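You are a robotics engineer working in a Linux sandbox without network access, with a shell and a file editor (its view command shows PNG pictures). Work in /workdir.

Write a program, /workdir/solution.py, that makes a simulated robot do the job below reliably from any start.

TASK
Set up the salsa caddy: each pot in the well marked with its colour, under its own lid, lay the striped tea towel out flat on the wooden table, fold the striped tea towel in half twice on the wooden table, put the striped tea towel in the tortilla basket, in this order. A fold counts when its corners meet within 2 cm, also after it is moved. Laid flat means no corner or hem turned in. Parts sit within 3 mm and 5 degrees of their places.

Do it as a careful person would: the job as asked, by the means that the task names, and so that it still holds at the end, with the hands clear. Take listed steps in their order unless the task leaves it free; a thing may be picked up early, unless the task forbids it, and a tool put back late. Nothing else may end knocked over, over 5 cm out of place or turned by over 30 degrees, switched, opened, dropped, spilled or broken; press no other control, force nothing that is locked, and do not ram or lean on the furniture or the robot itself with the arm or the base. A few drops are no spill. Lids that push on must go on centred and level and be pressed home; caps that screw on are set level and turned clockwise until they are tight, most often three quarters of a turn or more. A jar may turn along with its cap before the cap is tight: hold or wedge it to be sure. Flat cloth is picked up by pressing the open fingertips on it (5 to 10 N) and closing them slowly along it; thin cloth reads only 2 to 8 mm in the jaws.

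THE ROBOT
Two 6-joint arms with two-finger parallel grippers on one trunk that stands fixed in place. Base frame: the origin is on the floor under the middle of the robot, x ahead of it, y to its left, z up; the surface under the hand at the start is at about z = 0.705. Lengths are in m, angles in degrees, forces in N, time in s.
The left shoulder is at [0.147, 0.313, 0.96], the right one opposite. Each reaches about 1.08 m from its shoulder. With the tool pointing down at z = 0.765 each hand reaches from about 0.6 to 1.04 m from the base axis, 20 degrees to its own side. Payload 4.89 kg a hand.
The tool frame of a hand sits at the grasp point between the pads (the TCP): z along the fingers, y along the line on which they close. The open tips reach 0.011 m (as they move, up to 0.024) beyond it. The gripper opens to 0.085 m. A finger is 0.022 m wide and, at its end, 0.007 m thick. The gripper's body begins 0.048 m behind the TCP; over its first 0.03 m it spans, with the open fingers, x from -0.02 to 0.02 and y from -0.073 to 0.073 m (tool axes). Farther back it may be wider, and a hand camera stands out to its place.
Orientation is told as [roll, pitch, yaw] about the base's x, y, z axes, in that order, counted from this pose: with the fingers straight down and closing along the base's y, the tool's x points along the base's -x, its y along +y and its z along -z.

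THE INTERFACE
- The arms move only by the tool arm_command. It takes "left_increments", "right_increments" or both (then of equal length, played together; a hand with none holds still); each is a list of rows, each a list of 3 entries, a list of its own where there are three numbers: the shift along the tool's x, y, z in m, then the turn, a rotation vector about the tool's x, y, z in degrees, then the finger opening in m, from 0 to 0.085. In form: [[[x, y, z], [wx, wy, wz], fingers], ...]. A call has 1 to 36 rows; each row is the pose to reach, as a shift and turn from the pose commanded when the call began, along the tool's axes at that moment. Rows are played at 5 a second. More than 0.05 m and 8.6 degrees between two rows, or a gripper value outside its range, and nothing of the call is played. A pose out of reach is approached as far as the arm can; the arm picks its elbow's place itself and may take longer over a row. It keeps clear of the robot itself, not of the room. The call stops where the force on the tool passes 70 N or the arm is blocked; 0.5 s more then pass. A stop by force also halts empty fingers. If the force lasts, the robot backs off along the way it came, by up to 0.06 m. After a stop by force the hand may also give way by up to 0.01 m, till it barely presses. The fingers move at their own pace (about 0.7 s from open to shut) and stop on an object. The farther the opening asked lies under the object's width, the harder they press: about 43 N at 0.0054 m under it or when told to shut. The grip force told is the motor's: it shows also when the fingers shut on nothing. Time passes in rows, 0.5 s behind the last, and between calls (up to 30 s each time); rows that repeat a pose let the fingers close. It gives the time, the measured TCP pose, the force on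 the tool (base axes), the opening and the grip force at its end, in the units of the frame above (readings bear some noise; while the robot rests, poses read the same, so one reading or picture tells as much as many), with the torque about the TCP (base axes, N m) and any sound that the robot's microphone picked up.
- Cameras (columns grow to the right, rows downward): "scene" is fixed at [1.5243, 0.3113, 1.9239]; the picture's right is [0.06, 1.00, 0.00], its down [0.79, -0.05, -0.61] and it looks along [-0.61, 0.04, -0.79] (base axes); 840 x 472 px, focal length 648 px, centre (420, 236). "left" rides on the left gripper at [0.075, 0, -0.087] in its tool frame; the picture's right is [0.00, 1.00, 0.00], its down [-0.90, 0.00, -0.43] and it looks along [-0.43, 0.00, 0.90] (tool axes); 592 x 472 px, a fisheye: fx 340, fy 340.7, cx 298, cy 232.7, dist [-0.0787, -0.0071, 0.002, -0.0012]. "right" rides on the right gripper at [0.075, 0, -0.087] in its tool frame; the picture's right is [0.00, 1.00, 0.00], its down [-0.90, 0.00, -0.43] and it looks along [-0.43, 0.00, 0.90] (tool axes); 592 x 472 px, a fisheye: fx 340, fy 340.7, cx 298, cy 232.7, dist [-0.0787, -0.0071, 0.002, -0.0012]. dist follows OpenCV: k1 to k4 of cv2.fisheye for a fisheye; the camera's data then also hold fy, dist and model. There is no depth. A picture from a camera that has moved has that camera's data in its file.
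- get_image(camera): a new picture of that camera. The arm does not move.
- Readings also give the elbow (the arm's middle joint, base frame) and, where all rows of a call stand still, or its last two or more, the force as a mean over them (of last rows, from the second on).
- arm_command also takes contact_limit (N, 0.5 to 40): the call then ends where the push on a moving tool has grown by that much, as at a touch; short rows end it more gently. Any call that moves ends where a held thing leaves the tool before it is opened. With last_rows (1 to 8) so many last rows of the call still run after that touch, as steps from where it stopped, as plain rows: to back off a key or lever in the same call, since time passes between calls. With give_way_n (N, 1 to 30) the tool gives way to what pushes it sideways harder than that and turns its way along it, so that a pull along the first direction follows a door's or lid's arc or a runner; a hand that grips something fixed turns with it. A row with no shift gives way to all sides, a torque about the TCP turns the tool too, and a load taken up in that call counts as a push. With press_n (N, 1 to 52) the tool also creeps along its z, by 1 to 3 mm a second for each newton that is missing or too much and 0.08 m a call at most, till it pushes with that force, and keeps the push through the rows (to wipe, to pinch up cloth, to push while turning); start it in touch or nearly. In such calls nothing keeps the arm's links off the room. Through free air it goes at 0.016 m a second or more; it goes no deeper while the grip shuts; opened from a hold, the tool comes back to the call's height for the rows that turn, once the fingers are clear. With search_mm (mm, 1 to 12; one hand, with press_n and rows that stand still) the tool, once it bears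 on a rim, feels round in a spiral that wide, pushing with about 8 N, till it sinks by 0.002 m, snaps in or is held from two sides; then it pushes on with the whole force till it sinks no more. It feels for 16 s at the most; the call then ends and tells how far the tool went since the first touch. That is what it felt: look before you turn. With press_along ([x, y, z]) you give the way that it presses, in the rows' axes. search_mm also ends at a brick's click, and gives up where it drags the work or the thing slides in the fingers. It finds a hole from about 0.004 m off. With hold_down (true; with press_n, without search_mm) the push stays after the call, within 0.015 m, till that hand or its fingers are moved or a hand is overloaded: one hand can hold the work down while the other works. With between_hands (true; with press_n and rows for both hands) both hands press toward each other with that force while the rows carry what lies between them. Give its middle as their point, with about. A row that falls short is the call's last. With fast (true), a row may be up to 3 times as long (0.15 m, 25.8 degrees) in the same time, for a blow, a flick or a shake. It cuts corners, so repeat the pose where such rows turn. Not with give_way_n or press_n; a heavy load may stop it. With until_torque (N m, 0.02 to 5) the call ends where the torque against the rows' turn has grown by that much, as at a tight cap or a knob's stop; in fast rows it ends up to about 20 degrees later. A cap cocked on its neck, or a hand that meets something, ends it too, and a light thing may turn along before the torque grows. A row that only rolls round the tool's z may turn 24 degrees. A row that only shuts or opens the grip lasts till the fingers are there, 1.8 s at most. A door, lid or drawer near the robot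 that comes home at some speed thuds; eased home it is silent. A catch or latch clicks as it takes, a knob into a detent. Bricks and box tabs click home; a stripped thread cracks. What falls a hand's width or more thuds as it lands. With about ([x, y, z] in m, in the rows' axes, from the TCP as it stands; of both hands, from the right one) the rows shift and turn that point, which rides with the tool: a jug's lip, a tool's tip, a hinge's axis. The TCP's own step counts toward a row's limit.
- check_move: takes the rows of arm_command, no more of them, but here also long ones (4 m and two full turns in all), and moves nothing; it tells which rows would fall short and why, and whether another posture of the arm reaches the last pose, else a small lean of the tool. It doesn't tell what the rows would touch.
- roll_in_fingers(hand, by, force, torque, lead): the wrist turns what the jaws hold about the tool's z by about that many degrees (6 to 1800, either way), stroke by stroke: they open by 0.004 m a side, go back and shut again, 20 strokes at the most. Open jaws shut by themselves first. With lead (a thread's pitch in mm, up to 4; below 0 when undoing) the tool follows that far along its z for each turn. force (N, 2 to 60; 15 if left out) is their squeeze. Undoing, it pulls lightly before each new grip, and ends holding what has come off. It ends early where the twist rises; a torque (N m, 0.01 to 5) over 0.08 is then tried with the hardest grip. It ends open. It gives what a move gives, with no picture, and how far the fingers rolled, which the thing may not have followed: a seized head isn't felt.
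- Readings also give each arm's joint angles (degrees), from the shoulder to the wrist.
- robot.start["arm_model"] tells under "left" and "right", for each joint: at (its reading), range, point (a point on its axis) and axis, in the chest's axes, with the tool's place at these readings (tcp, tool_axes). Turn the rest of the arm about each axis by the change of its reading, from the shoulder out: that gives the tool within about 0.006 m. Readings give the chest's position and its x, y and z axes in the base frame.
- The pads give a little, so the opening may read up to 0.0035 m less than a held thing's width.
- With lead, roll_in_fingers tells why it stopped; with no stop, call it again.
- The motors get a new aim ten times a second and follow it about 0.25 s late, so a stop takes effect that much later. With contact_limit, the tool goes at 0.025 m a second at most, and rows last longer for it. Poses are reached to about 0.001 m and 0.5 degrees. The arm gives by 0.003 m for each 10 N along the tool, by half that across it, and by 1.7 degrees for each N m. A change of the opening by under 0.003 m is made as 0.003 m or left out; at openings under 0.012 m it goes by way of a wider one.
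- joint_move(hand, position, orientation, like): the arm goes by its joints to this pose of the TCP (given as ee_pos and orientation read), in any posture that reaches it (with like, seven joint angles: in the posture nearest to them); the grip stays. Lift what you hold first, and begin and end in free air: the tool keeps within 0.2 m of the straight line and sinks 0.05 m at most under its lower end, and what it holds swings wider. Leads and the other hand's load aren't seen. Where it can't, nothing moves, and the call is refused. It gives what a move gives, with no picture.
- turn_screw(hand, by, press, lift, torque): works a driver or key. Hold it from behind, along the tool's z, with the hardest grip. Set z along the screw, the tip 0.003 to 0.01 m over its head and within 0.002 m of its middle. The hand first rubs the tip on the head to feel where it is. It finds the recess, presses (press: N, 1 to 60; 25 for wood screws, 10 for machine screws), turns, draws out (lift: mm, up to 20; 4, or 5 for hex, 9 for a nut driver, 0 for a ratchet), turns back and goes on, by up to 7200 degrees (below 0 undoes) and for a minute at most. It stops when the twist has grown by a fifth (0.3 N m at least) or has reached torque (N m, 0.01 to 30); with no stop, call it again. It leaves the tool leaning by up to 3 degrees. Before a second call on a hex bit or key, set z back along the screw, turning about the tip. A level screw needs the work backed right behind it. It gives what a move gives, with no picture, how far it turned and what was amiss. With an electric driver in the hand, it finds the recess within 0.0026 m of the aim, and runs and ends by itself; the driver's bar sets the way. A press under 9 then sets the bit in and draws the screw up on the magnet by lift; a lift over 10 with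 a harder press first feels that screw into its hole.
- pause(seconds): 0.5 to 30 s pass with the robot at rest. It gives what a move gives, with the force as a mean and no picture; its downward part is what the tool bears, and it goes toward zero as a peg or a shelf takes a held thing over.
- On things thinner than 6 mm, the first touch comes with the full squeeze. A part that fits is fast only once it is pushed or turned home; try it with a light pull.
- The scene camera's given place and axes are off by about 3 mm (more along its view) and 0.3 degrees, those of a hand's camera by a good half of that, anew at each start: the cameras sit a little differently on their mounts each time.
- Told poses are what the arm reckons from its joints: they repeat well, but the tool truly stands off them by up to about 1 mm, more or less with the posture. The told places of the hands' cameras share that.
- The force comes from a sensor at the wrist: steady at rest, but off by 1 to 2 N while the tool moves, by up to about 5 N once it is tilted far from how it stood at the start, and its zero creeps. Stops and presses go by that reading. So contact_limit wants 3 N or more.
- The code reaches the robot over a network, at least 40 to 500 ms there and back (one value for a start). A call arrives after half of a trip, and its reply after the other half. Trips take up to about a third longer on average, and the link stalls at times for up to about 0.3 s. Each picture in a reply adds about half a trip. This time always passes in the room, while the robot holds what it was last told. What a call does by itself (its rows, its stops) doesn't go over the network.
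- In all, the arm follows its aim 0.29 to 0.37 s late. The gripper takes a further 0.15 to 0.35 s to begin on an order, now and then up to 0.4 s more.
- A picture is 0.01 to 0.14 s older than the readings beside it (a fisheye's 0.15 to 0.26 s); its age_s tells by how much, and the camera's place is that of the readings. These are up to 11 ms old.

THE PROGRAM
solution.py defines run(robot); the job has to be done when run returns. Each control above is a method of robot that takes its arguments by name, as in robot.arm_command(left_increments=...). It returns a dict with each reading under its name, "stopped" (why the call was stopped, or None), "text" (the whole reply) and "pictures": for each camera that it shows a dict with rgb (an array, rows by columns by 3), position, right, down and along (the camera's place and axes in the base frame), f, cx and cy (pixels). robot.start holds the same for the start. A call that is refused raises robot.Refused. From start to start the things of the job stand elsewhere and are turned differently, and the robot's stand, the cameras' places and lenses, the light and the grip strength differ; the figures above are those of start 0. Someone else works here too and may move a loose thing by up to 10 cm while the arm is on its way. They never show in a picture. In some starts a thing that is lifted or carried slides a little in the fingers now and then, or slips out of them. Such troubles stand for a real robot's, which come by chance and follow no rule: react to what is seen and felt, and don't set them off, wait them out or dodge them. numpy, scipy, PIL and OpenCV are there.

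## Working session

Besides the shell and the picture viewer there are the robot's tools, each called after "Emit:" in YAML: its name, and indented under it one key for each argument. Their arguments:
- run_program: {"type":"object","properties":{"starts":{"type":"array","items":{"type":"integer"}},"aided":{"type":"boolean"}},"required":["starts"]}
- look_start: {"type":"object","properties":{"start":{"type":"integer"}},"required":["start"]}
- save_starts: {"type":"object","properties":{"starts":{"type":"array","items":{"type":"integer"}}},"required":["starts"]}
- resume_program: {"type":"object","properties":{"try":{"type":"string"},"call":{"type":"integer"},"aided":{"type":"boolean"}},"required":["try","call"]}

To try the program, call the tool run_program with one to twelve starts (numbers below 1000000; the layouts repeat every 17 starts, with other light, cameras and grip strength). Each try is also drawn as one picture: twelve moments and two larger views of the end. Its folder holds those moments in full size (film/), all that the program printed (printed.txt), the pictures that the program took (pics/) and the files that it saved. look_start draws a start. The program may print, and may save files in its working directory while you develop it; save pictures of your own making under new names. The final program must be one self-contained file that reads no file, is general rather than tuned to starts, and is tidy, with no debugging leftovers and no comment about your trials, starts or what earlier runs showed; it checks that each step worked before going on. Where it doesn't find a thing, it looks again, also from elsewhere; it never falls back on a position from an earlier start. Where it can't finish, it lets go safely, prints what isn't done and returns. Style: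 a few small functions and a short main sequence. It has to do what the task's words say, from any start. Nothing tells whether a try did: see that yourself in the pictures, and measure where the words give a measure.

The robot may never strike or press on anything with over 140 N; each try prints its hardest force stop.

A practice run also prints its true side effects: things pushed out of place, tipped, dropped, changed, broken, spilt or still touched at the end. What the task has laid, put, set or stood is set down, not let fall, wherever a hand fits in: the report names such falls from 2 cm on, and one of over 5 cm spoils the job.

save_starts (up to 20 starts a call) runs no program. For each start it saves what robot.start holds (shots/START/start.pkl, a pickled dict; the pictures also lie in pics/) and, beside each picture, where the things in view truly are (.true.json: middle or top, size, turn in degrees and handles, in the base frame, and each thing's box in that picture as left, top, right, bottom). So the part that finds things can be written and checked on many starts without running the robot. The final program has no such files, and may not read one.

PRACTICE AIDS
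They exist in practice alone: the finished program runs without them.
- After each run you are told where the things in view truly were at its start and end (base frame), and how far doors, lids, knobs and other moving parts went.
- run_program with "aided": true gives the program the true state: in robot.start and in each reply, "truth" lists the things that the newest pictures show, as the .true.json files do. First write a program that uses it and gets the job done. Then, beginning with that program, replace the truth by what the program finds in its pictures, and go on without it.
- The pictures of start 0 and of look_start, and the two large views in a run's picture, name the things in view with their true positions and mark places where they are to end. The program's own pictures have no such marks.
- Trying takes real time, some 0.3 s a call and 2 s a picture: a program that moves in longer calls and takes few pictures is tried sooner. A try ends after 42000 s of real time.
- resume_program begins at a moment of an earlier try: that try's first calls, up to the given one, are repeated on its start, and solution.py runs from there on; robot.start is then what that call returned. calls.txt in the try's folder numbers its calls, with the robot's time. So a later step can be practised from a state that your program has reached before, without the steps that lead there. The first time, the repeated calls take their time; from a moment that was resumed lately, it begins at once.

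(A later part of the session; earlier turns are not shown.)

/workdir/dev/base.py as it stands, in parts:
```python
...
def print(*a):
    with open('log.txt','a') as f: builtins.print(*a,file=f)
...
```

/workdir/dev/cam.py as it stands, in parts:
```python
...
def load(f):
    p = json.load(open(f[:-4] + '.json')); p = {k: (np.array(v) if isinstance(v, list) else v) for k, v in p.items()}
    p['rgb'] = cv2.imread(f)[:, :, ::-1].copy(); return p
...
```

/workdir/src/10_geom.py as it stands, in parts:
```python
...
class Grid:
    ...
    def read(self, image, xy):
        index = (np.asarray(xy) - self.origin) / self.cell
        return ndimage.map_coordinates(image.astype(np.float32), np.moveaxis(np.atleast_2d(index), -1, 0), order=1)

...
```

```bash
cd /workdir; for f in $(grep -l "MISSING \[\]" runs/*/log.txt | xargs grep -l "^LOOK"); do echo -n "$(echo $f | cut -d/ -f2):$(grep -c '^LOOK' $f)/$(grep -c 'FOLDED 3' $f) "; done; echo; python3 - <<'E'
import glob,json,numpy as np,re
for f in sorted(glob.glob('/workdir/runs/*/log.txt')):
    s=open(f).read()
    if 'MISSING []' in s and '\nLOOK' in s:
        d=f[:-8]; T=sorted(glob.glob(d+'/truth*.json')); n0=int(re.findall(r'#(\d+)',s[:s.index('MISSING []')])[-1]); ref={}; worst=0; seen=0
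        for t in T:
            n=int(t[-8:-5])
            if n<n0: continue
            W=[np.array(x['centre']) for x in json.load(open(t)) if x['name'] in('salsa pot','salsa lid')]
            if n==n0: ref=W
            elif len(ref):
                for w in W: worst=max(worst,min(np.linalg.norm(w-r) for r in ref)); seen=n
        print(d[14:],n0,seen,round(1000*worst,1),end=' | ')
E
```

```text
017_start50:4/0 017_start52:10/0 017_start54:13/0 017_start56:9/0 017_start58:4/0 017_start60:9/0 089_start138:11/1 089_start139:10/1 089_start140:12/1 089_start142:18/0 089_start143:20/0 089_start144:16/0 089_start145:10/2 089_start146:13/0 089_start147:14/0 089_start148:22/0 089_start149:11/1 
017_start50 97 215 0 | 017_start52 95 314 0 | 017_start54 100 341 0 | 017_start56 101 317 0 | 017_start58 114 240 0 | 017_start60 102 325 0 | 089_start138 104 433 0 | 089_start139 100 430 0 | 089_start140 112 462 0 | 089_start142 112 452 0 | 089_start143 98 451 0 | 089_start144 100 440 0 | 089_start145 118 460 0 | 089_start146 124 431 0 | 089_start147 129 438 0 | 089_start148 97 452 0 | 089_start149 114 473 0 | 
```

```bash
cd /workdir; python3 - <<'E'
import glob,json,numpy as np,re
for f in sorted(glob.glob('/workdir/runs/089*/log.txt')):
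    s=open(f).read()
    if 'MISSING []' in s and '\nLOOK' in s:
        d=f[:-8]; T=sorted(glob.glob(d+'/truth*.json')); n0=int(re.findall(r'#(\d+)',s[:s.index('MISSING []')])[-1]); ref=[]; worst=0; cnt=0
        for t in T:
            n=int(t[-8:-5]); W=[np.array(x['centre']) for x in json.load(open(t)) if x['name'] in('salsa pot','salsa lid')]
            if n<=n0: ref=W if W else ref
            else:
                for w in W: worst=max(worst,min(np.linalg.norm(w-r) for r in ref)); cnt+=1
        print(d[23:],len(ref),cnt,round(1000*worst,1),end=' | ')
E
cp solution.py dev/final_v1.py; md5sum solution.py
```

```text
138 6 264 0 | 139 6 282 0 | 140 6 258 0 | 142 6 210 0 | 143 6 198 0 | 144 6 252 0 | 145 6 282 0 | 146 6 216 0 | 147 6 204 0 | 148 6 228 0 | 149 6 282 0 | fa047663509bacd18b54a8d313f3b599  solution.py
```

Emit:
run_program:
  starts: [200,201,202,203,204,205,206,207,208,209,210,211]

```text
start 200: the program ran to its end; ended at 1756 s after 731 calls; force stops 0; side effects: none; picture: runs/098_start200/film.png
truly, at the start (base frame, m): salsa pot middle [0.835, 0.58, 0.738], turned -90.0 degrees; salsa lid middle [0.714, 0.475, 0.728], turned 2.0 degrees; salsa pot middle [0.825, 0.442, 0.735], turned -44.0 degrees; salsa lid middle [0.739, 0.666, 0.728], turned -90.0 degrees; salsa pot middle [0.819, 0.721, 0.734], turned -65.0 degrees; salsa lid middle [0.739, 0.58, 0.728], turned -90.0 degrees; striped tea towel middle [0.678, 0.178, 0.731], its own corners [[0.668, 0.144, 0.706], [0.683, 0.3, 0.706], [0.707, 0.261, 0.723], [0.707, 0.021, 0.706]], 21% lying open; wooden table top [0.836, -0.087, 0.705], turned 0.0 degrees; tortilla basket top [0.938, 0.233, 0.709], turned -98.0 degrees; salsa caddy middle [0.617, 0.57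, 0.717], turned -90.0 degrees; teal gym shorts middle [0.62, -0.233, 0.74], its own corners (two of the hem, then the upper outer ends) [[0.669, -0.244, 0.706], [0.664, -0.127, 0.706], [0.553, -0.114, 0.71], [0.53, -0.262, 0.707]], the middle of its top edge [0.599, -0.156, 0.706], 18% lying open; salsa pot board middle [0.787, 0.58, 0.709], turned -90.0 degrees; coffee mill crank middle [0.84, -0.287, 0.903], turned to 0.0 degrees (shut 0.0, open 360.0); coffee mill drawer middle [0.818, -0.22, 0.737], slid to 0.0 (shut 0.0, open 0.075); coffee mill middle [0.84, -0.22, 0.788], turned -90.0 degrees
truly, at the end (base frame, m): salsa pot middle [0.626, 0.64, 0.741], turned 0.0 degrees; salsa lid middle [0.626, 0.641, 0.773], turned -29.0 degrees; salsa pot middle [0.625, 0.571, 0.741], turned 45.0 degrees; salsa lid middle [0.625, 0.572, 0.773], turned -60.0 degrees; salsa pot middle [0.625, 0.5, 0.741], turned 23.0 degrees; salsa lid middle [0.626, 0.501, 0.773], turned 0.0 degrees; striped tea towel middle [0.948, 0.235, 0.713], its own corners [[0.875, 0.134, 0.71], [0.876, 0.133, 0.717], [0.874, 0.128, 0.721], [0.883, 0.133, 0.723]], 26% lying open; wooden table top [0.836, -0.087, 0.705], turned 0.0 degrees; tortilla basket top [0.938, 0.232, 0.709], turned -90.0 degrees; coffee mill crank middle [0.84, -0.287, 0.903], turned to 0.0 degrees (shut 0.0, open 360.0); tortilla basket middle [0.938, 0.232, 0.725], turned -90.0 degrees; teal gym shorts middle [0.62, -0.233, 0.74], its own corners (two of the hem, then the upper outer ends) [[0.669, -0.244, 0.706], [0.663, -0.126, 0.706], [0.553, -0.114, 0.71], [0.53, -0.262, 0.707]], the middle of its top edge [0.599, -0.156, 0.706], 18% lying open; coffee mill middle [0.84, -0.22, 0.788], turned -90.0 degrees; coffee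 mill drawer middle [0.818, -0.22, 0.737], slid to 0.0 (shut 0.0, open 0.075); mug middle [0.794, -0.381, 0.751], turned 150.0 degrees
truly, parts that move: coffee mill crank turns from 0 (shut) to 360 (open) degrees: 0 at the start, 0 to 0 on the way, 0 at the end; coffee mill drawer slides from 0 (shut) to 75 (open) mm: 0 at the start, 0 to 0 on the way, 0 at the end
The salsa caddy is set up.
The towel lies flat.
The towel lies flat.
The folded corners meet within 11 mm.
The folded corners meet within 9 mm.
The job is done.

start 201: the program ran to its end; ended at 473 s after 239 calls; force stops 0; side effects: none; picture: runs/098_start201/film.png
truly, at the start (base frame, m): salsa pot middle [0.785, 0.63, 0.738], turned -90.0 degrees; salsa lid middle [0.689, 0.544, 0.728], turned -90.0 degrees; salsa pot middle [0.764, 0.553, 0.738], turned 26.0 degrees; salsa lid middle [0.718, 0.761, 0.726], turned -48.0 degrees; salsa pot middle [0.803, 0.765, 0.735], turned -173.0 degrees; salsa lid middle [0.689, 0.63, 0.728], turned -90.0 degrees; striped tea towel middle [0.624, 0.237, 0.73], its own corners [[0.64, 0.226, 0.706], [0.582, 0.36, 0.706], [0.641, 0.321, 0.706], [0.636, 0.078, 0.706]], 22% lying open; wooden table top [0.786, -0.036, 0.705], turned 0.0 degrees; tortilla basket top [0.924, 0.313, 0.709], turned -102.0 degrees; teal gym shorts middle [0.57, -0.183, 0.74], its own corners (two of the hem, then the upper outer ends) [[0.619, -0.194, 0.706], [0.614, -0.077, 0.706], [0.503, -0.064, 0.71], [0.48, -0.212, 0.707]], the middle of its top edge [0.549, -0.106, 0.706], 18% lying open; salsa caddy middle [0.567, 0.62, 0.717], turned -90.0 degrees; coffee mill crank middle [0.79, -0.237, 0.903], turned to 0.0 degrees (shut 0.0, open 360.0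); coffee mill drawer middle [0.768, -0.17, 0.737], slid to 0.0 (shut 0.0, open 0.075); coffee mill middle [0.79, -0.17, 0.788], turned -90.0 degrees; coffee pad middle [0.9, -0.075, 0.723], turned 0.0 degrees; salsa pot board middle [0.737, 0.63, 0.709], turned -90.0 degrees
truly, at the end (base frame, m): salsa pot middle [0.575, 0.69, 0.741], turned 0.0 degrees; salsa lid middle [0.575, 0.691, 0.773], turned 0.0 degrees; salsa pot middle [0.575, 0.621, 0.741], turned 71.0 degrees; salsa lid middle [0.575, 0.621, 0.773], turned 40.0 degrees; salsa pot middle [0.576, 0.55, 0.741], turned -83.0 degrees; salsa lid middle [0.576, 0.55, 0.773], turned 0.0 degrees; striped tea towel middle [0.93, 0.32, 0.713], its own corners [[0.856, 0.216, 0.711], [0.865, 0.217, 0.71], [0.854, 0.218, 0.715], [0.855, 0.216, 0.713]], 27% lying open; wooden table top [0.786, -0.036, 0.705], turned 0.0 degrees; tortilla basket top [0.923, 0.314, 0.709], turned -90.0 degrees; coffee mill crank middle [0.79, -0.237, 0.903], turned to 0.0 degrees (shut 0.0, open 360.0); tortilla basket middle [0.923, 0.314, 0.725], turned -90.0 degrees; teal gym shorts middle [0.57, -0.183, 0.74], its own corners (two of the hem, then the upper outer ends) [[0.619, -0.194, 0.706], [0.614, -0.076, 0.706], [0.503, -0.064, 0.71], [0.48, -0.212, 0.707]], the middle of its top edge [0.549, -0.106, 0.706], 18% lying open; coffee mill middle [0.79, -0.17, 0.788], turned -90.0 degrees; coffee mill drawer middle [0.768, -0.17, 0.737], slid to 0.0 (shut 0.0, open 0.075); mug middle [0.744, -0.331, 0.751], turned 150.0 degrees
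truly, parts that move: coffee mill crank turns from 0 (shut) to 360 (open) degrees: 0 at the start, 0 to 0 on the way, 0 at the end; coffee mill drawer slides from 0 (shut) to 75 (open) mm: 0 at the start, 0 to 0 on the way, 0 at the end
The salsa caddy is set up.
The towel lies flat.
The folded corners meet within 4 mm.
The folded corners meet within 6 mm.
The job is done.

start 202: the program ran to its end; ended at 1939 s after 864 calls; force stops 0; side effects: none; picture: runs/098_start202/film.png
truly, at the start (base frame, m): salsa pot middle [0.775, 0.627, 0.738], turned -92.0 degrees; salsa lid middle [0.676, 0.545, 0.728], turned -92.0 degrees; salsa pot middle [0.769, 0.525, 0.738], turned 1.0 degrees; salsa lid middle [0.665, 0.745, 0.728], turned -157.0 degrees; salsa pot middle [0.799, 0.768, 0.734], turned -102.0 degrees; salsa lid middle [0.706, 0.624, 0.728], turned -178.0 degrees; striped tea towel middle [0.653, 0.241, 0.73], its own corners [[0.636, 0.21, 0.706], [0.612, 0.354, 0.706], [0.7, 0.315, 0.706], [0.67, 0.085, 0.706]], 21% lying open; wooden table top [0.786, -0.036, 0.705], turned 0.0 degrees; tortilla basket top [0.89, 0.309, 0.709], turned -78.0 degrees; coffee mill crank middle [0.79, -0.237, 0.903], turned to 0.0 degrees (shut 0.0, open 360.0); teal gym shorts middle [0.57, -0.183, 0.74], its own corners (two of the hem, then the upper outer ends) [[0.619, -0.194, 0.706], [0.614, -0.077, 0.706], [0.503, -0.064, 0.71], [0.48, -0.212, 0.707]], the middle of its top edge [0.549, -0.106, 0.706], 18% lying open; coffee mill middle [0.79, -0.17, 0.788], turned -90.0 degrees; coffee mill drawer middle [0.768, -0.17, 0.737], slid to 0.0 (shut 0.0, open 0.075); salsa caddy middle [0.567, 0.62, 0.717], turned -90.0 degrees; coffee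 pad middle [0.9, -0.075, 0.723], turned 0.0 degrees; coffee pad middle [0.9, -0.075, 0.711], turned 0.0 degrees
truly, at the end (base frame, m): salsa pot middle [0.575, 0.691, 0.741], turned -2.0 degrees; salsa lid middle [0.575, 0.691, 0.773], turned -3.0 degrees; salsa pot middle [0.575, 0.622, 0.741], turned 73.0 degrees; salsa lid middle [0.575, 0.622, 0.773], turned -67.0 degrees; salsa pot middle [0.575, 0.551, 0.741], turned -176.0 degrees; salsa lid middle [0.575, 0.551, 0.773], turned -83.0 degrees; striped tea towel middle [0.9, 0.323, 0.714], its own corners [[0.819, 0.226, 0.721], [0.822, 0.226, 0.719], [0.822, 0.218, 0.713], [0.827, 0.223, 0.711]], 25% lying open; wooden table top [0.786, -0.036, 0.705], turned 0.0 degrees; tortilla basket top [0.894, 0.309, 0.709], turned -90.0 degrees; coffee mill crank middle [0.79, -0.237, 0.903], turned to 0.0 degrees (shut 0.0, open 360.0); tortilla basket middle [0.894, 0.309, 0.725], turned -90.0 degrees; teal gym shorts middle [0.57, -0.183, 0.74], its own corners (two of the hem, then the upper outer ends) [[0.619, -0.194, 0.706], [0.614, -0.076, 0.706], [0.503, -0.064, 0.71], [0.48, -0.212, 0.707]], the middle of its top edge [0.549, -0.106, 0.706], 18% lying open; coffee mill middle [0.79, -0.17, 0.788], turned -90.0 degrees; coffee mill drawer middle [0.768, -0.17, 0.737], slid to 0.0 (shut 0.0, open 0.075); mug middle [0.744, -0.331, 0.751], turned 150.0 degrees
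truly, parts that move: coffee mill crank turns from 0 (shut) to 360 (open) degrees: 0 at the start, 0 to 0 on the way, 0 at the end; coffee mill drawer slides from 0 (shut) to 75 (open) mm: 0 at the start, 0 to 0 on the way, 0 at the end
The salsa caddy is set up.
The towel lies flat.
The folded corners meet within 16 mm.
The folded corners meet within 19 mm.
The towel lies flat.
The towel lies flat.
The towel lies flat.
The folded corners meet within 9 mm.
The folded corners meet within 11 mm.
The job is done.

start 203: the program ran to its end; ended at 617 s after 305 calls; force stops 0; side effects: none; picture: runs/098_start203/film.png
truly, at the start (base frame, m): salsa pot middle [0.737, 0.487, 0.738], turned -91.0 degrees; salsa lid middle [0.64, 0.403, 0.728], turned -91.0 degrees; salsa pot middle [0.743, 0.392, 0.738], turned -41.0 degrees; salsa lid middle [0.642, 0.575, 0.728], turned -91.0 degrees; salsa pot middle [0.752, 0.628, 0.734], turned -118.0 degrees; salsa lid middle [0.641, 0.489, 0.728], turned -91.0 degrees; striped tea towel middle [0.587, 0.211, 0.731], its own corners [[0.574, 0.172, 0.706], [0.567, 0.314, 0.706], [0.615, 0.276, 0.706], [0.62, 0.043, 0.706]], 21% lying open; wooden table top [0.736, -0.136, 0.705], turned 0.0 degrees; tortilla basket top [0.872, 0.19, 0.709], turned -90.0 degrees; salsa caddy middle [0.517, 0.52, 0.717], turned -90.0 degrees; salsa pot board middle [0.689, 0.488, 0.709], turned -91.0 degrees; teal gym shorts middle [0.52, -0.283, 0.74], its own corners (two of the hem, then the upper outer ends) [[0.569, -0.294, 0.706], [0.564, -0.177, 0.706], [0.453, -0.164, 0.71], [0.43, -0.312, 0.707]], the middle of its top edge [0.499, -0.206, 0.706], 18% lying open; coffee mill middle [0.74, -0.27, 0.788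], turned -90.0 degrees; coffee mill drawer middle [0.718, -0.27, 0.737], slid to 0.0 (shut 0.0, open 0.075); coffee mill crank middle [0.74, -0.337, 0.903], turned to 0.0 degrees (shut 0.0, open 360.0); coffee pad middle [0.85, -0.175, 0.723], turned 0.0 degrees
truly, at the end (base frame, m): salsa pot middle [0.525, 0.591, 0.741], turned -1.0 degrees; salsa lid middle [0.525, 0.591, 0.773], turned -1.0 degrees; salsa pot middle [0.525, 0.521, 0.741], turned -86.0 degrees; salsa lid middle [0.525, 0.521, 0.773], turned -1.0 degrees; salsa pot middle [0.525, 0.451, 0.741], turned -28.0 degrees; salsa lid middle [0.526, 0.451, 0.773], turned -1.0 degrees; striped tea towel middle [0.877, 0.198, 0.713], its own corners [[0.808, 0.095, 0.71], [0.802, 0.093, 0.712], [0.8, 0.091, 0.714], [0.8, 0.098, 0.717]], 27% lying open; wooden table top [0.736, -0.136, 0.705], turned 0.0 degrees; tortilla basket top [0.872, 0.191, 0.709], turned -90.0 degrees; coffee mill crank middle [0.74, -0.337, 0.903], turned to 0.0 degrees (shut 0.0, open 360.0); tortilla basket middle [0.872, 0.191, 0.725], turned -90.0 degrees; teal gym shorts middle [0.52, -0.283, 0.74], its own corners (two of the hem, then the upper outer ends) [[0.569, -0.294, 0.706], [0.563, -0.175, 0.706], [0.453, -0.164, 0.71], [0.43, -0.312, 0.707]], the middle of its top edge [0.499, -0.206, 0.706], 18% lying open; coffee mill middle [0.74, -0.27, 0.788], turned -90.0 degrees; coffee mill drawer middle [0.718, -0.27, 0.737], slid to 0.0 (shut 0.0, open 0.075); mug middle [0.694, -0.431, 0.751], turned 150.0 degrees
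truly, parts that move: coffee mill drawer slides from 0 (shut) to 75 (open) mm: 0 at the start, 0 to 0 on the way, 0 at the end; coffee mill crank turns from 0 (shut) to 360 (open) degrees: 0 at the start, 0 to 0 on the way, 0 at the end
The salsa caddy is set up.
The towel lies flat.
The folded corners meet within 33 mm.
The towel lies flat.
The folded corners meet within 7 mm.
The folded corners meet within 10 mm.
The job is done.

start 204: the program ran to its end; ended at 857 s after 400 calls; force stops 0; side effects: none; picture: runs/098_start204/film.png
truly, at the start (base frame, m): salsa pot middle [0.709, 0.655, 0.738], turned 2.0 degrees; salsa lid middle [0.626, 0.592, 0.728], turned -94.0 degrees; salsa pot middle [0.727, 0.568, 0.738], turned 96.0 degrees; salsa lid middle [0.638, 0.796, 0.728], turned -56.0 degrees; salsa pot middle [0.729, 0.808, 0.735], turned -21.0 degrees; salsa lid middle [0.632, 0.678, 0.728], turned -94.0 degrees; striped tea towel middle [0.561, 0.314, 0.73], its own corners [[0.536, 0.28, 0.706], [0.52, 0.426, 0.706], [0.589, 0.386, 0.706], [0.626, 0.153, 0.706]], 23% lying open; wooden table top [0.736, 0.014, 0.705], turned 0.0 degrees; tortilla basket top [0.87, 0.339, 0.709], turned -99.0 degrees; coffee mill crank middle [0.74, -0.187, 0.903], turned to 0.0 degrees (shut 0.0, open 360.0); salsa caddy middle [0.517, 0.67, 0.717], turned -90.0 degrees; teal gym shorts middle [0.52, -0.133, 0.74], its own corners (two of the hem, then the upper outer ends) [[0.569, -0.144, 0.706], [0.564, -0.027, 0.706], [0.453, -0.014, 0.71], [0.43, -0.162, 0.707]], the middle of its top edge [0.499, -0.056, 0.706], 18% lying open; coffee mill middle [0.74, -0.12, 0.788], turned -90.0 degrees; coffee mill drawer middle [0.718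, -0.12, 0.737], slid to 0.0 (shut 0.0, open 0.075); salsa pot board middle [0.68, 0.675, 0.709], turned -94.0 degrees; coffee pad middle [0.85, -0.025, 0.723], turned 0.0 degrees
truly, at the end (base frame, m): salsa pot middle [0.524, 0.74, 0.741], turned 92.0 degrees; salsa lid middle [0.524, 0.74, 0.773], turned -169.0 degrees; salsa pot middle [0.526, 0.67, 0.741], turned 35.0 degrees; salsa lid middle [0.526, 0.67, 0.773], turned 34.0 degrees; salsa pot middle [0.525, 0.601, 0.741], turned 69.0 degrees; salsa lid middle [0.526, 0.601, 0.773], turned -5.0 degrees; striped tea towel middle [0.878, 0.344, 0.713], its own corners [[0.808, 0.24, 0.71], [0.807, 0.24, 0.714], [0.802, 0.235, 0.717], [0.809, 0.24, 0.717]], 27% lying open; wooden table top [0.736, 0.014, 0.705], turned 0.0 degrees; tortilla basket top [0.869, 0.341, 0.709], turned -90.0 degrees; coffee mill crank middle [0.74, -0.187, 0.903], turned to 0.0 degrees (shut 0.0, open 360.0); tortilla basket middle [0.869, 0.341, 0.725], turned -90.0 degrees; teal gym shorts middle [0.52, -0.133, 0.74], its own corners (two of the hem, then the upper outer ends) [[0.569, -0.144, 0.706], [0.564, -0.026, 0.706], [0.453, -0.014, 0.71], [0.43, -0.162, 0.707]], the middle of its top edge [0.499, -0.056, 0.706], 18% lying open; coffee mill middle [0.74, -0.12, 0.788], turned -90.0 degrees; coffee mill drawer middle [0.718, -0.12, 0.737], slid to 0.0 (shut 0.0, open 0.075); mug middle [0.694, -0.281, 0.751], turned 150.0 degrees
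truly, parts that move: coffee mill crank turns from 0 (shut) to 360 (open) degrees: 0 at the start, 0 to 0 on the way, 0 at the end; coffee mill drawer slides from 0 (shut) to 75 (open) mm: 0 at the start, 0 to 0 on the way, 0 at the end
The salsa caddy is set up.
The towel lies flat.
The towel lies flat.
The folded corners meet within 15 mm.
The folded corners meet within 14 mm.
The job is done.

start 205: the program ran to its end; ended at 772 s after 354 calls; force stops 0; side effects: none; picture: runs/098_start205/film.png
truly, at the start (base frame, m): salsa pot middle [0.835, 0.53, 0.738], turned -90.0 degrees; salsa lid middle [0.746, 0.4, 0.727], turned 36.0 degrees; salsa pot middle [0.835, 0.444, 0.738], turned -90.0 degrees; salsa lid middle [0.752, 0.609, 0.728], turned -80.0 degrees; salsa pot middle [0.835, 0.616, 0.738], turned -90.0 degrees; salsa lid middle [0.739, 0.53, 0.728], turned -90.0 degrees; striped tea towel middle [0.657, 0.198, 0.732], its own corners [[0.635, 0.168, 0.706], [0.633, 0.309, 0.706], [0.696, 0.272, 0.726], [0.679, 0.057, 0.706]], 18% lying open; wooden table top [0.836, -0.136, 0.705], turned 0.0 degrees; tortilla basket top [0.961, 0.187, 0.709], turned -96.0 degrees; teal gym shorts middle [0.62, -0.283, 0.74], its own corners (two of the hem, then the upper outer ends) [[0.669, -0.294, 0.706], [0.664, -0.177, 0.706], [0.553, -0.164, 0.71], [0.53, -0.312, 0.707]], the middle of its top edge [0.599, -0.206, 0.706], 18% lying open; salsa caddy middle [0.617, 0.52, 0.717], turned -90.0 degrees
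truly, at the end (base frame, m): salsa pot middle [0.625, 0.589, 0.741], turned 0.0 degrees; salsa lid middle [0.626, 0.59, 0.773], turned 128.0 degrees; salsa pot middle [0.625, 0.521, 0.741], turned -135.0 degrees; salsa lid middle [0.626, 0.521, 0.773], turned 11.0 degrees; salsa pot middle [0.625, 0.451, 0.741], turned -135.0 degrees; salsa lid middle [0.626, 0.451, 0.773], turned 0.0 degrees; striped tea towel middle [0.967, 0.187, 0.713], its own corners [[0.893, 0.082, 0.71], [0.898, 0.08, 0.71], [0.89, 0.085, 0.716], [0.892, 0.083, 0.712]], 26% lying open; wooden table top [0.836, -0.136, 0.705], turned 0.0 degrees; tortilla basket top [0.965, 0.193, 0.709], turned -90.0 degrees; coffee mill crank middle [0.84, -0.337, 0.903], turned to 0.0 degrees (shut 0.0, open 360.0); tortilla basket middle [0.965, 0.193, 0.725], turned -90.0 degrees; teal gym shorts middle [0.62, -0.283, 0.74], its own corners (two of the hem, then the upper outer ends) [[0.669, -0.294, 0.706], [0.664, -0.176, 0.706], [0.553, -0.164, 0.71], [0.53, -0.312, 0.707]], the middle of its top edge [0.599, -0.206, 0.706], 18% lying open; coffee mill middle [0.84, -0.27, 0.788], turned -90.0 degrees; coffee mill drawer middle [0.818, -0.27, 0.737], slid to 0.0 (shut 0.0, open 0.075); mug middle [0.794, -0.431, 0.751], turned 150.0 degrees
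truly, parts that move: coffee mill crank turns from 0 (shut) to 360 (open) degrees: 0 at the start, 0 to 0 on the way, 0 at the end; coffee mill drawer slides from 0 (shut) to 75 (open) mm: 0 at the start, 0 to 0 on the way, 0 at the end
The salsa caddy is set up.
The towel lies flat.
The folded corners meet within 10 mm.
The folded corners meet within 9 mm.
The job is done.

start 206: the program ran to its end; ended at 1662 s after 763 calls; force stops 0; side effects: none; picture: runs/098_start206/film.png
truly, at the start (base frame, m): salsa pot middle [0.735, 0.63, 0.738], turned -90.0 degrees; salsa lid middle [0.639, 0.544, 0.728], turned -90.0 degrees; salsa pot middle [0.716, 0.495, 0.735], turned -168.0 degrees; salsa lid middle [0.637, 0.769, 0.725], turned -113.0 degrees; salsa pot middle [0.755, 0.721, 0.738], turned -54.0 degrees; salsa lid middle [0.624, 0.647, 0.728], turned -161.0 degrees; striped tea towel middle [0.65, 0.265, 0.735], its own corners [[0.64, 0.231, 0.706], [0.638, 0.375, 0.711], [0.686, 0.345, 0.716], [0.655, 0.111, 0.706]], 19% lying open; wooden table top [0.736, -0.036, 0.705], turned 0.0 degrees; tortilla basket top [0.828, 0.291, 0.709], turned -85.0 degrees; coffee mill crank middle [0.74, -0.237, 0.903], turned to 0.0 degrees (shut 0.0, open 360.0); teal gym shorts middle [0.52, -0.183, 0.74], its own corners (two of the hem, then the upper outer ends) [[0.569, -0.194, 0.706], [0.564, -0.077, 0.706], [0.453, -0.064, 0.71], [0.43, -0.212, 0.707]], the middle of its top edge [0.499, -0.106, 0.706], 18% lying open; salsa caddy middle [0.517, 0.62, 0.717], turned -90.0 degrees; coffee mill middle [0.74, -0.17, 0.788], turned -90.0 degrees; coffee mill drawer middle [0.718, -0.17, 0.737], slid to 0.0 (shut 0.0, open 0.075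); coffee pad middle [0.85, -0.075, 0.723], turned 0.0 degrees; coffee pad middle [0.85, -0.075, 0.711], turned 0.0 degrees
truly, at the end (base frame, m): salsa pot middle [0.526, 0.69, 0.741], turned 0.0 degrees; salsa lid middle [0.526, 0.69, 0.773], turned 0.0 degrees; salsa pot middle [0.525, 0.62, 0.741], turned -78.0 degrees; salsa lid middle [0.525, 0.621, 0.773], turned -22.0 degrees; salsa pot middle [0.525, 0.55, 0.741], turned -98.0 degrees; salsa lid middle [0.526, 0.55, 0.773], turned -71.0 degrees; striped tea towel middle [0.832, 0.292, 0.713], its own corners [[0.754, 0.192, 0.715], [0.754, 0.189, 0.719], [0.763, 0.187, 0.71], [0.756, 0.193, 0.713]], 26% lying open; wooden table top [0.736, -0.036, 0.705], turned 0.0 degrees; tortilla basket top [0.828, 0.29, 0.709], turned -90.0 degrees; coffee mill crank middle [0.74, -0.237, 0.903], turned to 0.0 degrees (shut 0.0, open 360.0); tortilla basket middle [0.828, 0.29, 0.725], turned -90.0 degrees; teal gym shorts middle [0.52, -0.183, 0.74], its own corners (two of the hem, then the upper outer ends) [[0.569, -0.194, 0.706], [0.563, -0.075, 0.706], [0.452, -0.064, 0.71], [0.43, -0.212, 0.707]], the middle of its top edge [0.499, -0.106, 0.706], 18% lying open; coffee mill middle [0.74, -0.17, 0.788], turned -90.0 degrees; coffee mill drawer middle [0.718, -0.17, 0.737], slid to 0.0 (shut 0.0, open 0.075); mug middle [0.694, -0.331, 0.751], turned 150.0 degrees
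truly, parts that move: coffee mill crank turns from 0 (shut) to 360 (open) degrees: 0 at the start, 0 to 0 on the way, 0 at the end; coffee mill drawer slides from 0 (shut) to 75 (open) mm: 0 at the start, 0 to 0 on the way, 0 at the end
The salsa caddy is set up.
The towel lies flat.
The folded corners meet within 8 mm.
The folded corners meet within 18 mm.
The towel lies flat.
The folded corners meet within 18 mm.
The towel lies flat.
The towel lies flat.
The folded corners meet within 7 mm.
The folded corners meet within 11 mm.
The job is done.

start 207: the program ran to its end; ended at 1708 s after 708 calls; force stops 0; side effects: none; picture: runs/098_start207/film.png
truly, at the start (base frame, m): salsa pot middle [0.844, 0.578, 0.738], turned -93.0 degrees; salsa lid middle [0.744, 0.497, 0.728], turned -93.0 degrees; salsa pot middle [0.824, 0.488, 0.738], turned 5.0 degrees; salsa lid middle [0.769, 0.674, 0.728], turned -80.0 degrees; salsa pot middle [0.849, 0.664, 0.738], turned -93.0 degrees; salsa lid middle [0.729, 0.573, 0.728], turned 91.0 degrees; striped tea towel middle [0.715, 0.18, 0.733], its own corners [[0.696, 0.145, 0.706], [0.665, 0.281, 0.706], [0.729, 0.262, 0.711], [0.722, 0.032, 0.706]], 22% lying open; wooden table top [0.836, -0.087, 0.705], turned 0.0 degrees; tortilla basket top [0.944, 0.252, 0.709], turned -80.0 degrees; salsa caddy middle [0.617, 0.57, 0.717], turned -90.0 degrees; salsa pot board middle [0.797, 0.581, 0.709], turned -93.0 degrees; teal gym shorts middle [0.62, -0.233, 0.74], its own corners (two of the hem, then the upper outer ends) [[0.669, -0.244, 0.706], [0.664, -0.127, 0.706], [0.553, -0.114, 0.71], [0.53, -0.262, 0.707]], the middle of its top edge [0.599, -0.156, 0.706], 18% lying open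; coffee mill crank middle [0.84, -0.287, 0.903], turned to 0.0 degrees (shut 0.0, open 360.0)
truly, at the end (base frame, m): salsa pot middle [0.625, 0.639, 0.741], turned -3.0 degrees; salsa lid middle [0.625, 0.639, 0.773], turned -10.0 degrees; salsa pot middle [0.625, 0.57, 0.741], turned 66.0 degrees; salsa lid middle [0.625, 0.57, 0.773], turned -125.0 degrees; salsa pot middle [0.625, 0.5, 0.741], turned -138.0 degrees; salsa lid middle [0.625, 0.5, 0.773], turned -179.0 degrees; striped tea towel middle [0.949, 0.258, 0.713], its own corners [[0.877, 0.157, 0.71], [0.875, 0.155, 0.711], [0.872, 0.149, 0.712], [0.877, 0.166, 0.726]], 26% lying open; wooden table top [0.836, -0.087, 0.705], turned 0.0 degrees; tortilla basket top [0.938, 0.253, 0.709], turned -90.0 degrees; coffee mill crank middle [0.84, -0.287, 0.903], turned to 0.0 degrees (shut 0.0, open 360.0); tortilla basket middle [0.938, 0.253, 0.725], turned -90.0 degrees; teal gym shorts middle [0.62, -0.233, 0.74], its own corners (two of the hem, then the upper outer ends) [[0.669, -0.244, 0.706], [0.661, -0.124, 0.706], [0.552, -0.114, 0.71], [0.53, -0.262, 0.707]], the middle of its top edge [0.599, -0.156, 0.706], 18% lying open; coffee mill middle [0.84, -0.22, 0.788], turned -90.0 degrees; coffee mill drawer middle [0.818, -0.22, 0.737], slid to 0.0 (shut 0.0, open 0.075); mug middle [0.794, -0.381, 0.751], turned 150.0 degrees
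truly, parts that move: coffee mill crank turns from 0 (shut) to 360 (open) degrees: 0 at the start, 0 to 0 on the way, 0 at the end; coffee mill drawer slides from 0 (shut) to 75 (open) mm: 0 at the start, 0 to 0 on the way, 0 at the end
The salsa caddy is set up.
The towel lies flat.
The folded corners meet within 10 mm.
The folded corners meet within 17 mm.
The towel lies flat.
The folded corners meet within 42 mm.
The towel lies flat.
The folded corners meet within 12 mm.
The folded corners meet within 15 mm.
The job is done.

start 208: the program ran to its end; ended at 559 s after 254 calls; force stops 0; side effects: none; picture: runs/098_start208/film.png
truly, at the start (base frame, m): salsa pot middle [0.785, 0.58, 0.738], turned -90.0 degrees; salsa lid middle [0.689, 0.494, 0.728], turned -90.0 degrees; salsa pot middle [0.785, 0.494, 0.738], turned -90.0 degrees; salsa lid middle [0.661, 0.715, 0.725], turned 174.0 degrees; salsa pot middle [0.788, 0.656, 0.738], turned -117.0 degrees; salsa lid middle [0.689, 0.58, 0.728], turned -90.0 degrees; striped tea towel middle [0.706, 0.189, 0.733], its own corners [[0.687, 0.161, 0.706], [0.684, 0.311, 0.706], [0.757, 0.246, 0.725], [0.712, 0.014, 0.706]], 20% lying open; wooden table top [0.786, -0.087, 0.705], turned 0.0 degrees; tortilla basket top [0.892, 0.253, 0.709], turned -99.0 degrees; salsa caddy middle [0.567, 0.57, 0.717], turned -90.0 degrees; teal gym shorts middle [0.57, -0.233, 0.74], its own corners (two of the hem, then the upper outer ends) [[0.619, -0.244, 0.706], [0.614, -0.127, 0.706], [0.503, -0.114, 0.71], [0.48, -0.262, 0.707]], the middle of its top edge [0.549, -0.156, 0.706], 18% lying open; coffee mill crank middle [0.79, -0.287, 0.903], turned to 0.0 degrees (shut 0.0, open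 360.0); coffee mill drawer middle [0.768, -0.22, 0.737], slid to 0.0 (shut 0.0, open 0.075); coffee mill middle [0.79, -0.22, 0.788], turned -90.0 degrees; salsa pot board middle [0.737, 0.58, 0.709], turned -90.0 degrees
truly, at the end (base frame, m): salsa pot middle [0.575, 0.641, 0.741], turned 0.0 degrees; salsa lid middle [0.576, 0.641, 0.773], turned 0.0 degrees; salsa pot middle [0.575, 0.569, 0.741], turned -135.0 degrees; salsa lid middle [0.576, 0.57, 0.773], turned -97.0 degrees; salsa pot middle [0.576, 0.5, 0.741], turned -148.0 degrees; salsa lid middle [0.576, 0.5, 0.773], turned 0.0 degrees; striped tea towel middle [0.902, 0.259, 0.713], its own corners [[0.83, 0.156, 0.711], [0.838, 0.154, 0.71], [0.827, 0.159, 0.717], [0.827, 0.155, 0.713]], 26% lying open; wooden table top [0.786, -0.087, 0.705], turned 0.0 degrees; tortilla basket top [0.896, 0.252, 0.709], turned -90.0 degrees; coffee mill crank middle [0.79, -0.287, 0.903], turned to 0.0 degrees (shut 0.0, open 360.0); tortilla basket middle [0.896, 0.252, 0.725], turned -90.0 degrees; teal gym shorts middle [0.571, -0.233, 0.74], its own corners (two of the hem, then the upper outer ends) [[0.619, -0.244, 0.706], [0.614, -0.11, 0.706], [0.503, -0.114, 0.71], [0.48, -0.262, 0.707]], the middle of its top edge [0.549, -0.156, 0.706], 18% lying open; coffee mill middle [0.79, -0.22, 0.788], turned -90.0 degrees; coffee mill drawer middle [0.768, -0.22, 0.737], slid to 0.0 (shut 0.0, open 0.075); mug middle [0.744, -0.381, 0.751], turned 150.0 degrees
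truly, parts that move: coffee mill crank turns from 0 (shut) to 360 (open) degrees: 0 at the start, 0 to 0 on the way, 0 at the end; coffee mill drawer slides from 0 (shut) to 75 (open) mm: 0 at the start, 0 to 0 on the way, 0 at the end
The salsa caddy is set up.
The towel lies flat.
The folded corners meet within 9 mm.
The folded corners meet within 11 mm.
The job is done.

start 209: the program ran to its end; ended at 3351 s after 1464 calls; force stops 0; side effects: none; picture: runs/098_start209/film.png
truly, at the start (base frame, m): salsa pot middle [0.668, 0.537, 0.738], turned 88.0 degrees; salsa lid middle [0.574, 0.394, 0.726], turned -50.0 degrees; salsa pot middle [0.686, 0.415, 0.738], turned -78.0 degrees; salsa lid middle [0.568, 0.658, 0.726], turned 167.0 degrees; salsa pot middle [0.668, 0.665, 0.736], turned 127.0 degrees; salsa lid middle [0.57, 0.539, 0.728], turned -133.0 degrees; striped tea towel middle [0.519, 0.18, 0.73], its own corners [[0.504, 0.141, 0.706], [0.494, 0.3, 0.706], [0.535, 0.242, 0.706], [0.531, 0.019, 0.706]], 22% lying open; wooden table top [0.686, -0.136, 0.705], turned 0.0 degrees; tortilla basket top [0.79, 0.19, 0.709], turned -87.0 degrees; coffee mill crank middle [0.69, -0.337, 0.903], turned to 0.0 degrees (shut 0.0, open 360.0); salsa caddy middle [0.467, 0.52, 0.717], turned -90.0 degrees; salsa pot board middle [0.635, 0.531, 0.709], turned -87.0 degrees; coffee mill middle [0.69, -0.27, 0.788], turned -90.0 degrees; teal gym shorts middle [0.47, -0.283, 0.74], its own corners (two of the hem, then the upper outer ends) [[0.519, -0.294, 0.706], [0.514, -0.177, 0.706], [0.403, -0.164, 0.71], [0.38, -0.312, 0.707]], the middle of its top edge [0.449, -0.206, 0.706], 18% lying open; coffee mill drawer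 middle [0.668, -0.27, 0.737], slid to 0.0 (shut 0.0, open 0.075); coffee pad middle [0.8, -0.175, 0.723], turned 0.0 degrees
truly, at the end (base frame, m): salsa pot middle [0.475, 0.59, 0.741], turned 178.0 degrees; salsa lid middle [0.475, 0.591, 0.773], turned -31.0 degrees; salsa pot middle [0.475, 0.52, 0.741], turned 8.0 degrees; salsa lid middle [0.475, 0.52, 0.773], turned -102.0 degrees; salsa pot middle [0.475, 0.449, 0.741], turned -145.0 degrees; salsa lid middle [0.476, 0.449, 0.773], turned -44.0 degrees; striped tea towel middle [0.46, 0.099, 0.717], its own corners [[0.556, 0.139, 0.706], [0.505, -0.072, 0.706], [0.457, -0.007, 0.711], [0.378, 0.257, 0.706]], 40% lying open; wooden table top [0.686, -0.136, 0.705], turned 0.0 degrees; tortilla basket top [0.823, 0.187, 0.709], turned -90.0 degrees; salsa caddy middle [0.467, 0.52, 0.717], turned -90.0 degrees; coffee mill crank middle [0.69, -0.337, 0.903], turned to 0.0 degrees (shut 0.0, open 360.0); teal gym shorts middle [0.47, -0.284, 0.74], its own corners (two of the hem, then the upper outer ends) [[0.519, -0.294, 0.706], [0.512, -0.174, 0.706], [0.401, -0.165, 0.709], [0.38, -0.312, 0.707]], the middle of its top edge [0.449, -0.206, 0.706], 18% lying open; salsa pot board middle [0.635, 0.531, 0.709], turned -87.0 degrees; coffee mill middle [0.69, -0.27, 0.788], turned -90.0 degrees; coffee mill drawer middle [0.668, -0.27, 0.737], slid to 0.0 (shut 0.0, open 0.075)
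truly, parts that move: coffee mill crank turns from 0 (shut) to 360 (open) degrees: 0 at the start, 0 to 0 on the way, 0 at the end; coffee mill drawer slides from 0 (shut) to 75 (open) mm: 0 at the start, 0 to 0 on the way, 0 at the end
The salsa caddy is set up.
The towel lies flat.
Stopped because the towel does not lie flat. Not done: lay out, fold and stow the tea towel.

start 210: the program ran to its end; ended at 1125 s after 508 calls; force stops 0; side effects: none; picture: runs/098_start210/film.png
truly, at the start (base frame, m): salsa pot middle [0.737, 0.612, 0.738], turned -93.0 degrees; salsa lid middle [0.643, 0.516, 0.728], turned -67.0 degrees; salsa pot middle [0.748, 0.507, 0.738], turned 168.0 degrees; salsa lid middle [0.652, 0.727, 0.728], turned -26.0 degrees; salsa pot middle [0.752, 0.727, 0.738], turned 32.0 degrees; salsa lid middle [0.658, 0.635, 0.728], turned -1.0 degrees; striped tea towel middle [0.627, 0.284, 0.729], its own corners [[0.61, 0.241, 0.706], [0.643, 0.396, 0.712], [0.658, 0.333, 0.706], [0.609, 0.143, 0.706]], 20% lying open; wooden table top [0.736, -0.036, 0.705], turned 0.0 degrees; tortilla basket top [0.842, 0.288, 0.709], turned -78.0 degrees; teal gym shorts middle [0.52, -0.183, 0.74], its own corners (two of the hem, then the upper outer ends) [[0.569, -0.194, 0.706], [0.564, -0.077, 0.706], [0.453, -0.064, 0.71], [0.43, -0.212, 0.707]], the middle of its top edge [0.499, -0.106, 0.706], 18% lying open; coffee mill crank middle [0.74, -0.237, 0.903], turned to 0.0 degrees (shut 0.0, open 360.0); coffee mill middle [0.74, -0.17, 0.788], turned -90.0 degrees; coffee mill drawer middle [0.718, -0.17, 0.737], slid to 0.0 (shut 0.0, open 0.075); salsa caddy middle [0.517, 0.62, 0.717], turned -90.0 degrees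; coffee pad middle [0.85, -0.075, 0.723], turned 0.0 degrees; coffee pad middle [0.85, -0.075, 0.711], turned 0.0 degrees
truly, at the end (base frame, m): salsa pot middle [0.525, 0.69, 0.741], turned -4.0 degrees; salsa lid middle [0.526, 0.689, 0.773], turned -111.0 degrees; salsa pot middle [0.525, 0.62, 0.741], turned 93.0 degrees; salsa lid middle [0.525, 0.621, 0.773], turned 34.0 degrees; salsa pot middle [0.524, 0.55, 0.741], turned 122.0 degrees; salsa lid middle [0.524, 0.551, 0.773], turned 89.0 degrees; striped tea towel middle [0.853, 0.288, 0.713], its own corners [[0.782, 0.186, 0.71], [0.781, 0.184, 0.713], [0.775, 0.18, 0.716], [0.778, 0.188, 0.717]], 27% lying open; wooden table top [0.736, -0.036, 0.705], turned 0.0 degrees; tortilla basket top [0.841, 0.285, 0.709], turned -90.0 degrees; coffee mill crank middle [0.74, -0.237, 0.903], turned to 0.0 degrees (shut 0.0, open 360.0); tortilla basket middle [0.841, 0.285, 0.725], turned -90.0 degrees; teal gym shorts middle [0.52, -0.183, 0.74], its own corners (two of the hem, then the upper outer ends) [[0.569, -0.194, 0.706], [0.563, -0.075, 0.706], [0.452, -0.064, 0.71], [0.43, -0.212, 0.707]], the middle of its top edge [0.499, -0.106, 0.706], 18% lying open; coffee mill middle [0.74, -0.17, 0.788], turned -90.0 degrees; coffee mill drawer middle [0.718, -0.17, 0.737], slid to 0.0 (shut 0.0, open 0.075); mug middle [0.694, -0.331, 0.751], turned 150.0 degrees
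truly, parts that move: coffee mill crank turns from 0 (shut) to 360 (open) degrees: 0 at the start, 0 to 0 on the way, 0 at the end; coffee mill drawer slides from 0 (shut) to 75 (open) mm: 0 at the start, 0 to 0 on the way, 0 at the end
The salsa caddy is set up.
The towel lies flat.
The towel lies flat.
The folded corners meet within 13 mm.
The folded corners meet within 12 mm.
The job is done.

start 211: the program ran to its end; ended at 491 s after 249 calls; force stops 0; side effects: none; picture: runs/098_start211/film.png
truly, at the start (base frame, m): salsa pot middle [0.735, 0.63, 0.738], turned -90.0 degrees; salsa lid middle [0.677, 0.514, 0.728], turned 101.0 degrees; salsa pot middle [0.757, 0.524, 0.738], turned -99.0 degrees; salsa lid middle [0.65, 0.721, 0.728], turned -100.0 degrees; salsa pot middle [0.734, 0.727, 0.738], turned 57.0 degrees; salsa lid middle [0.619, 0.637, 0.728], turned -12.0 degrees; striped tea towel middle [0.596, 0.256, 0.73], its own corners [[0.599, 0.232, 0.706], [0.556, 0.372, 0.706], [0.637, 0.335, 0.706], [0.606, 0.098, 0.706]], 21% lying open; wooden table top [0.736, -0.036, 0.705], turned 0.0 degrees; tortilla basket top [0.828, 0.291, 0.709], turned -82.0 degrees; teal gym shorts middle [0.52, -0.183, 0.74], its own corners (two of the hem, then the upper outer ends) [[0.569, -0.194, 0.706], [0.564, -0.077, 0.706], [0.453, -0.064, 0.71], [0.43, -0.212, 0.707]], the middle of its top edge [0.499, -0.106, 0.706], 18% lying open; coffee mill crank middle [0.74, -0.237, 0.903], turned to 0.0 degrees (shut 0.0, open 360.0); salsa caddy middle [0.517, 0.62, 0.717], turned -90.0 degrees; coffee mill middle [0.74, -0.17, 0.788], turned -90.0 degrees; coffee mill drawer middle [0.718, -0.17, 0.737], slid to 0.0 (shut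 0.0, open 0.075); salsa pot board middle [0.687, 0.63, 0.709], turned -90.0 degrees; coffee pad middle [0.85, -0.075, 0.723], turned 0.0 degrees
truly, at the end (base frame, m): salsa pot middle [0.525, 0.69, 0.741], turned -2.0 degrees; salsa lid middle [0.525, 0.69, 0.773], turned -169.0 degrees; salsa pot middle [0.525, 0.621, 0.741], turned -9.0 degrees; salsa lid middle [0.524, 0.621, 0.773], turned -86.0 degrees; salsa pot middle [0.525, 0.55, 0.741], turned -3.0 degrees; salsa lid middle [0.524, 0.551, 0.773], turned 78.0 degrees; striped tea towel middle [0.836, 0.296, 0.713], its own corners [[0.761, 0.186, 0.713], [0.763, 0.194, 0.717], [0.767, 0.192, 0.71], [0.764, 0.19, 0.712]], 26% lying open; wooden table top [0.736, -0.036, 0.705], turned 0.0 degrees; tortilla basket top [0.83, 0.291, 0.709], turned -90.0 degrees; coffee mill crank middle [0.74, -0.237, 0.903], turned to 0.0 degrees (shut 0.0, open 360.0); tortilla basket middle [0.83, 0.291, 0.725], turned -90.0 degrees; teal gym shorts middle [0.52, -0.183, 0.74], its own corners (two of the hem, then the upper outer ends) [[0.569, -0.194, 0.706], [0.563, -0.076, 0.706], [0.453, -0.064, 0.71], [0.43, -0.212, 0.707]], the middle of its top edge [0.499, -0.106, 0.706], 18% lying open; coffee mill middle [0.74, -0.17, 0.788], turned -90.0 degrees; coffee mill drawer middle [0.718, -0.17, 0.737], slid to 0.0 (shut 0.0, open 0.075); mug middle [0.694, -0.331, 0.751], turned 150.0 degrees
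truly, parts that move: coffee mill crank turns from 0 (shut) to 360 (open) degrees: 0 at the start, 0 to 0 on the way, 0 at the end; coffee mill drawer slides from 0 (shut) to 75 (open) mm: 0 at the start, 0 to 0 on the way, 0 at the end
The salsa caddy is set up.
The towel lies flat.
The folded corners meet within 15 mm.
The folded corners meet within 14 mm.
The job is done.
```

```bash
cd /workdir; md5sum solution.py dev/final_v1.py; python3 - <<'E'
import numpy as np
C={200:[[0.875,0.134,0.71],[0.876,0.133,0.717],[0.874,0.128,0.721],[0.883,0.133,0.723]],
201:[[0.856,0.216,0.711],[0.865,0.217,0.71],[0.854,0.218,0.715],[0.855,0.216,0.713]],
202:[[0.819,0.226,0.721],[0.822,0.226,0.719],[0.822,0.218,0.713],[0.827,0.223,0.711]],
203:[[0.808,0.095,0.71],[0.802,0.093,0.712],[0.8,0.091,0.714],[0.8,0.098,0.717]],
204:[[0.808,0.24,0.71],[0.807,0.24,0.714],[0.802,0.235,0.717],[0.809,0.24,0.717]],
205:[[0.893,0.082,0.71],[0.898,0.08,0.71],[0.89,0.085,0.716],[0.892,0.083,0.712]],
206:[[0.754,0.192,0.715],[0.754,0.189,0.719],[0.763,0.187,0.71],[0.756,0.193,0.713]],
207:[[0.877,0.157,0.71],[0.875,0.155,0.711],[0.872,0.149,0.712],[0.877,0.166,0.726]],
208:[[0.83,0.156,0.711],[0.838,0.154,0.71],[0.827,0.159,0.717],[0.827,0.155,0.713]],
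210:[[0.782,0.186,0.71],[0.781,0.184,0.713],[0.775,0.18,0.716],[0.778,0.188,0.717]],
211:[[0.761,0.186,0.713],[0.763,0.194,0.717],[0.767,0.192,0.71],[0.764,0.19,0.712]]}
for s,c in C.items():
    c=np.array(c); d=c[:,None]-c; print(s,'3D %.1f  level %.1f'%(1000*np.linalg.norm(d,axis=-1).max(),1000*np.linalg.norm(d[...,:2],axis=-1).max()))
E
for s in 200 201 202 203 204 205 206 207 208 209 210 211; do echo -n "$s $(stat -c %z runs/098_start$s/film.png | cut -c12-19) $(ls runs/098_start$s/pics/*.png | wc -l) | "; done; echo; ls runs/098_start209 runs/098_start209/pics | head -30; head -5 runs/098_start209/calls.txt; sed -n 200,206p runs/098_start209/calls.txt
```

```text
fa047663509bacd18b54a8d313f3b599  solution.py
fa047663509bacd18b54a8d313f3b599  dev/final_v1.py
200 3D 15.3  level 10.3
201 3D 12.1  level 11.0
202 3D 13.2  level 8.5
203 3D 11.0  level 8.9
204 3D 10.5  level 8.6
205 3D 11.2  level 9.4
206 3D 12.9  level 10.3
207 3D 22.6  level 17.7
208 3D 14.0  level 12.1
210 3D 11.0  level 9.2
211 3D 9.2  level 8.5
200 03:26:50 90 | 201 00:00:07 43 | 202 03:39:32 116 | 203 00:25:23 53 | 204 01:02:59 58 | 205 00:48:07 61 | 206 03:04:30 104 | 207 03:09:45 102 | 208 00:19:08 44 | 209 07:18:06 161 | 210 01:55:00 67 | 211 00:07:04 44 | 
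runs/098_start209:
calls.txt
film
film.png
pics
printed.txt
solution.py

runs/098_start209/pics:
000_left.json
000_left.png
000_right.json
000_right.png
000_scene.json
000_scene.png
003_left.json
003_left.png
005_left.json
005_left.png
008_left.json
008_left.png
015_left.json
015_left.png
027_left.json
027_left.png
029_left.json
029_left.png
037_left.json
037_left.png
047_left.json
1 2.0 s arm_command
2 2.9 s arm_command
3 3.0 s get_image
4 4.7 s arm_command
5 4.8 s get_image
200 401.3 s arm_command
201 404.0 s arm_command
202 406.1 s arm_command
203 409.8 s arm_command
204 409.9 s get_image
205 414.5 s arm_command
206 417.3 s arm_command
```

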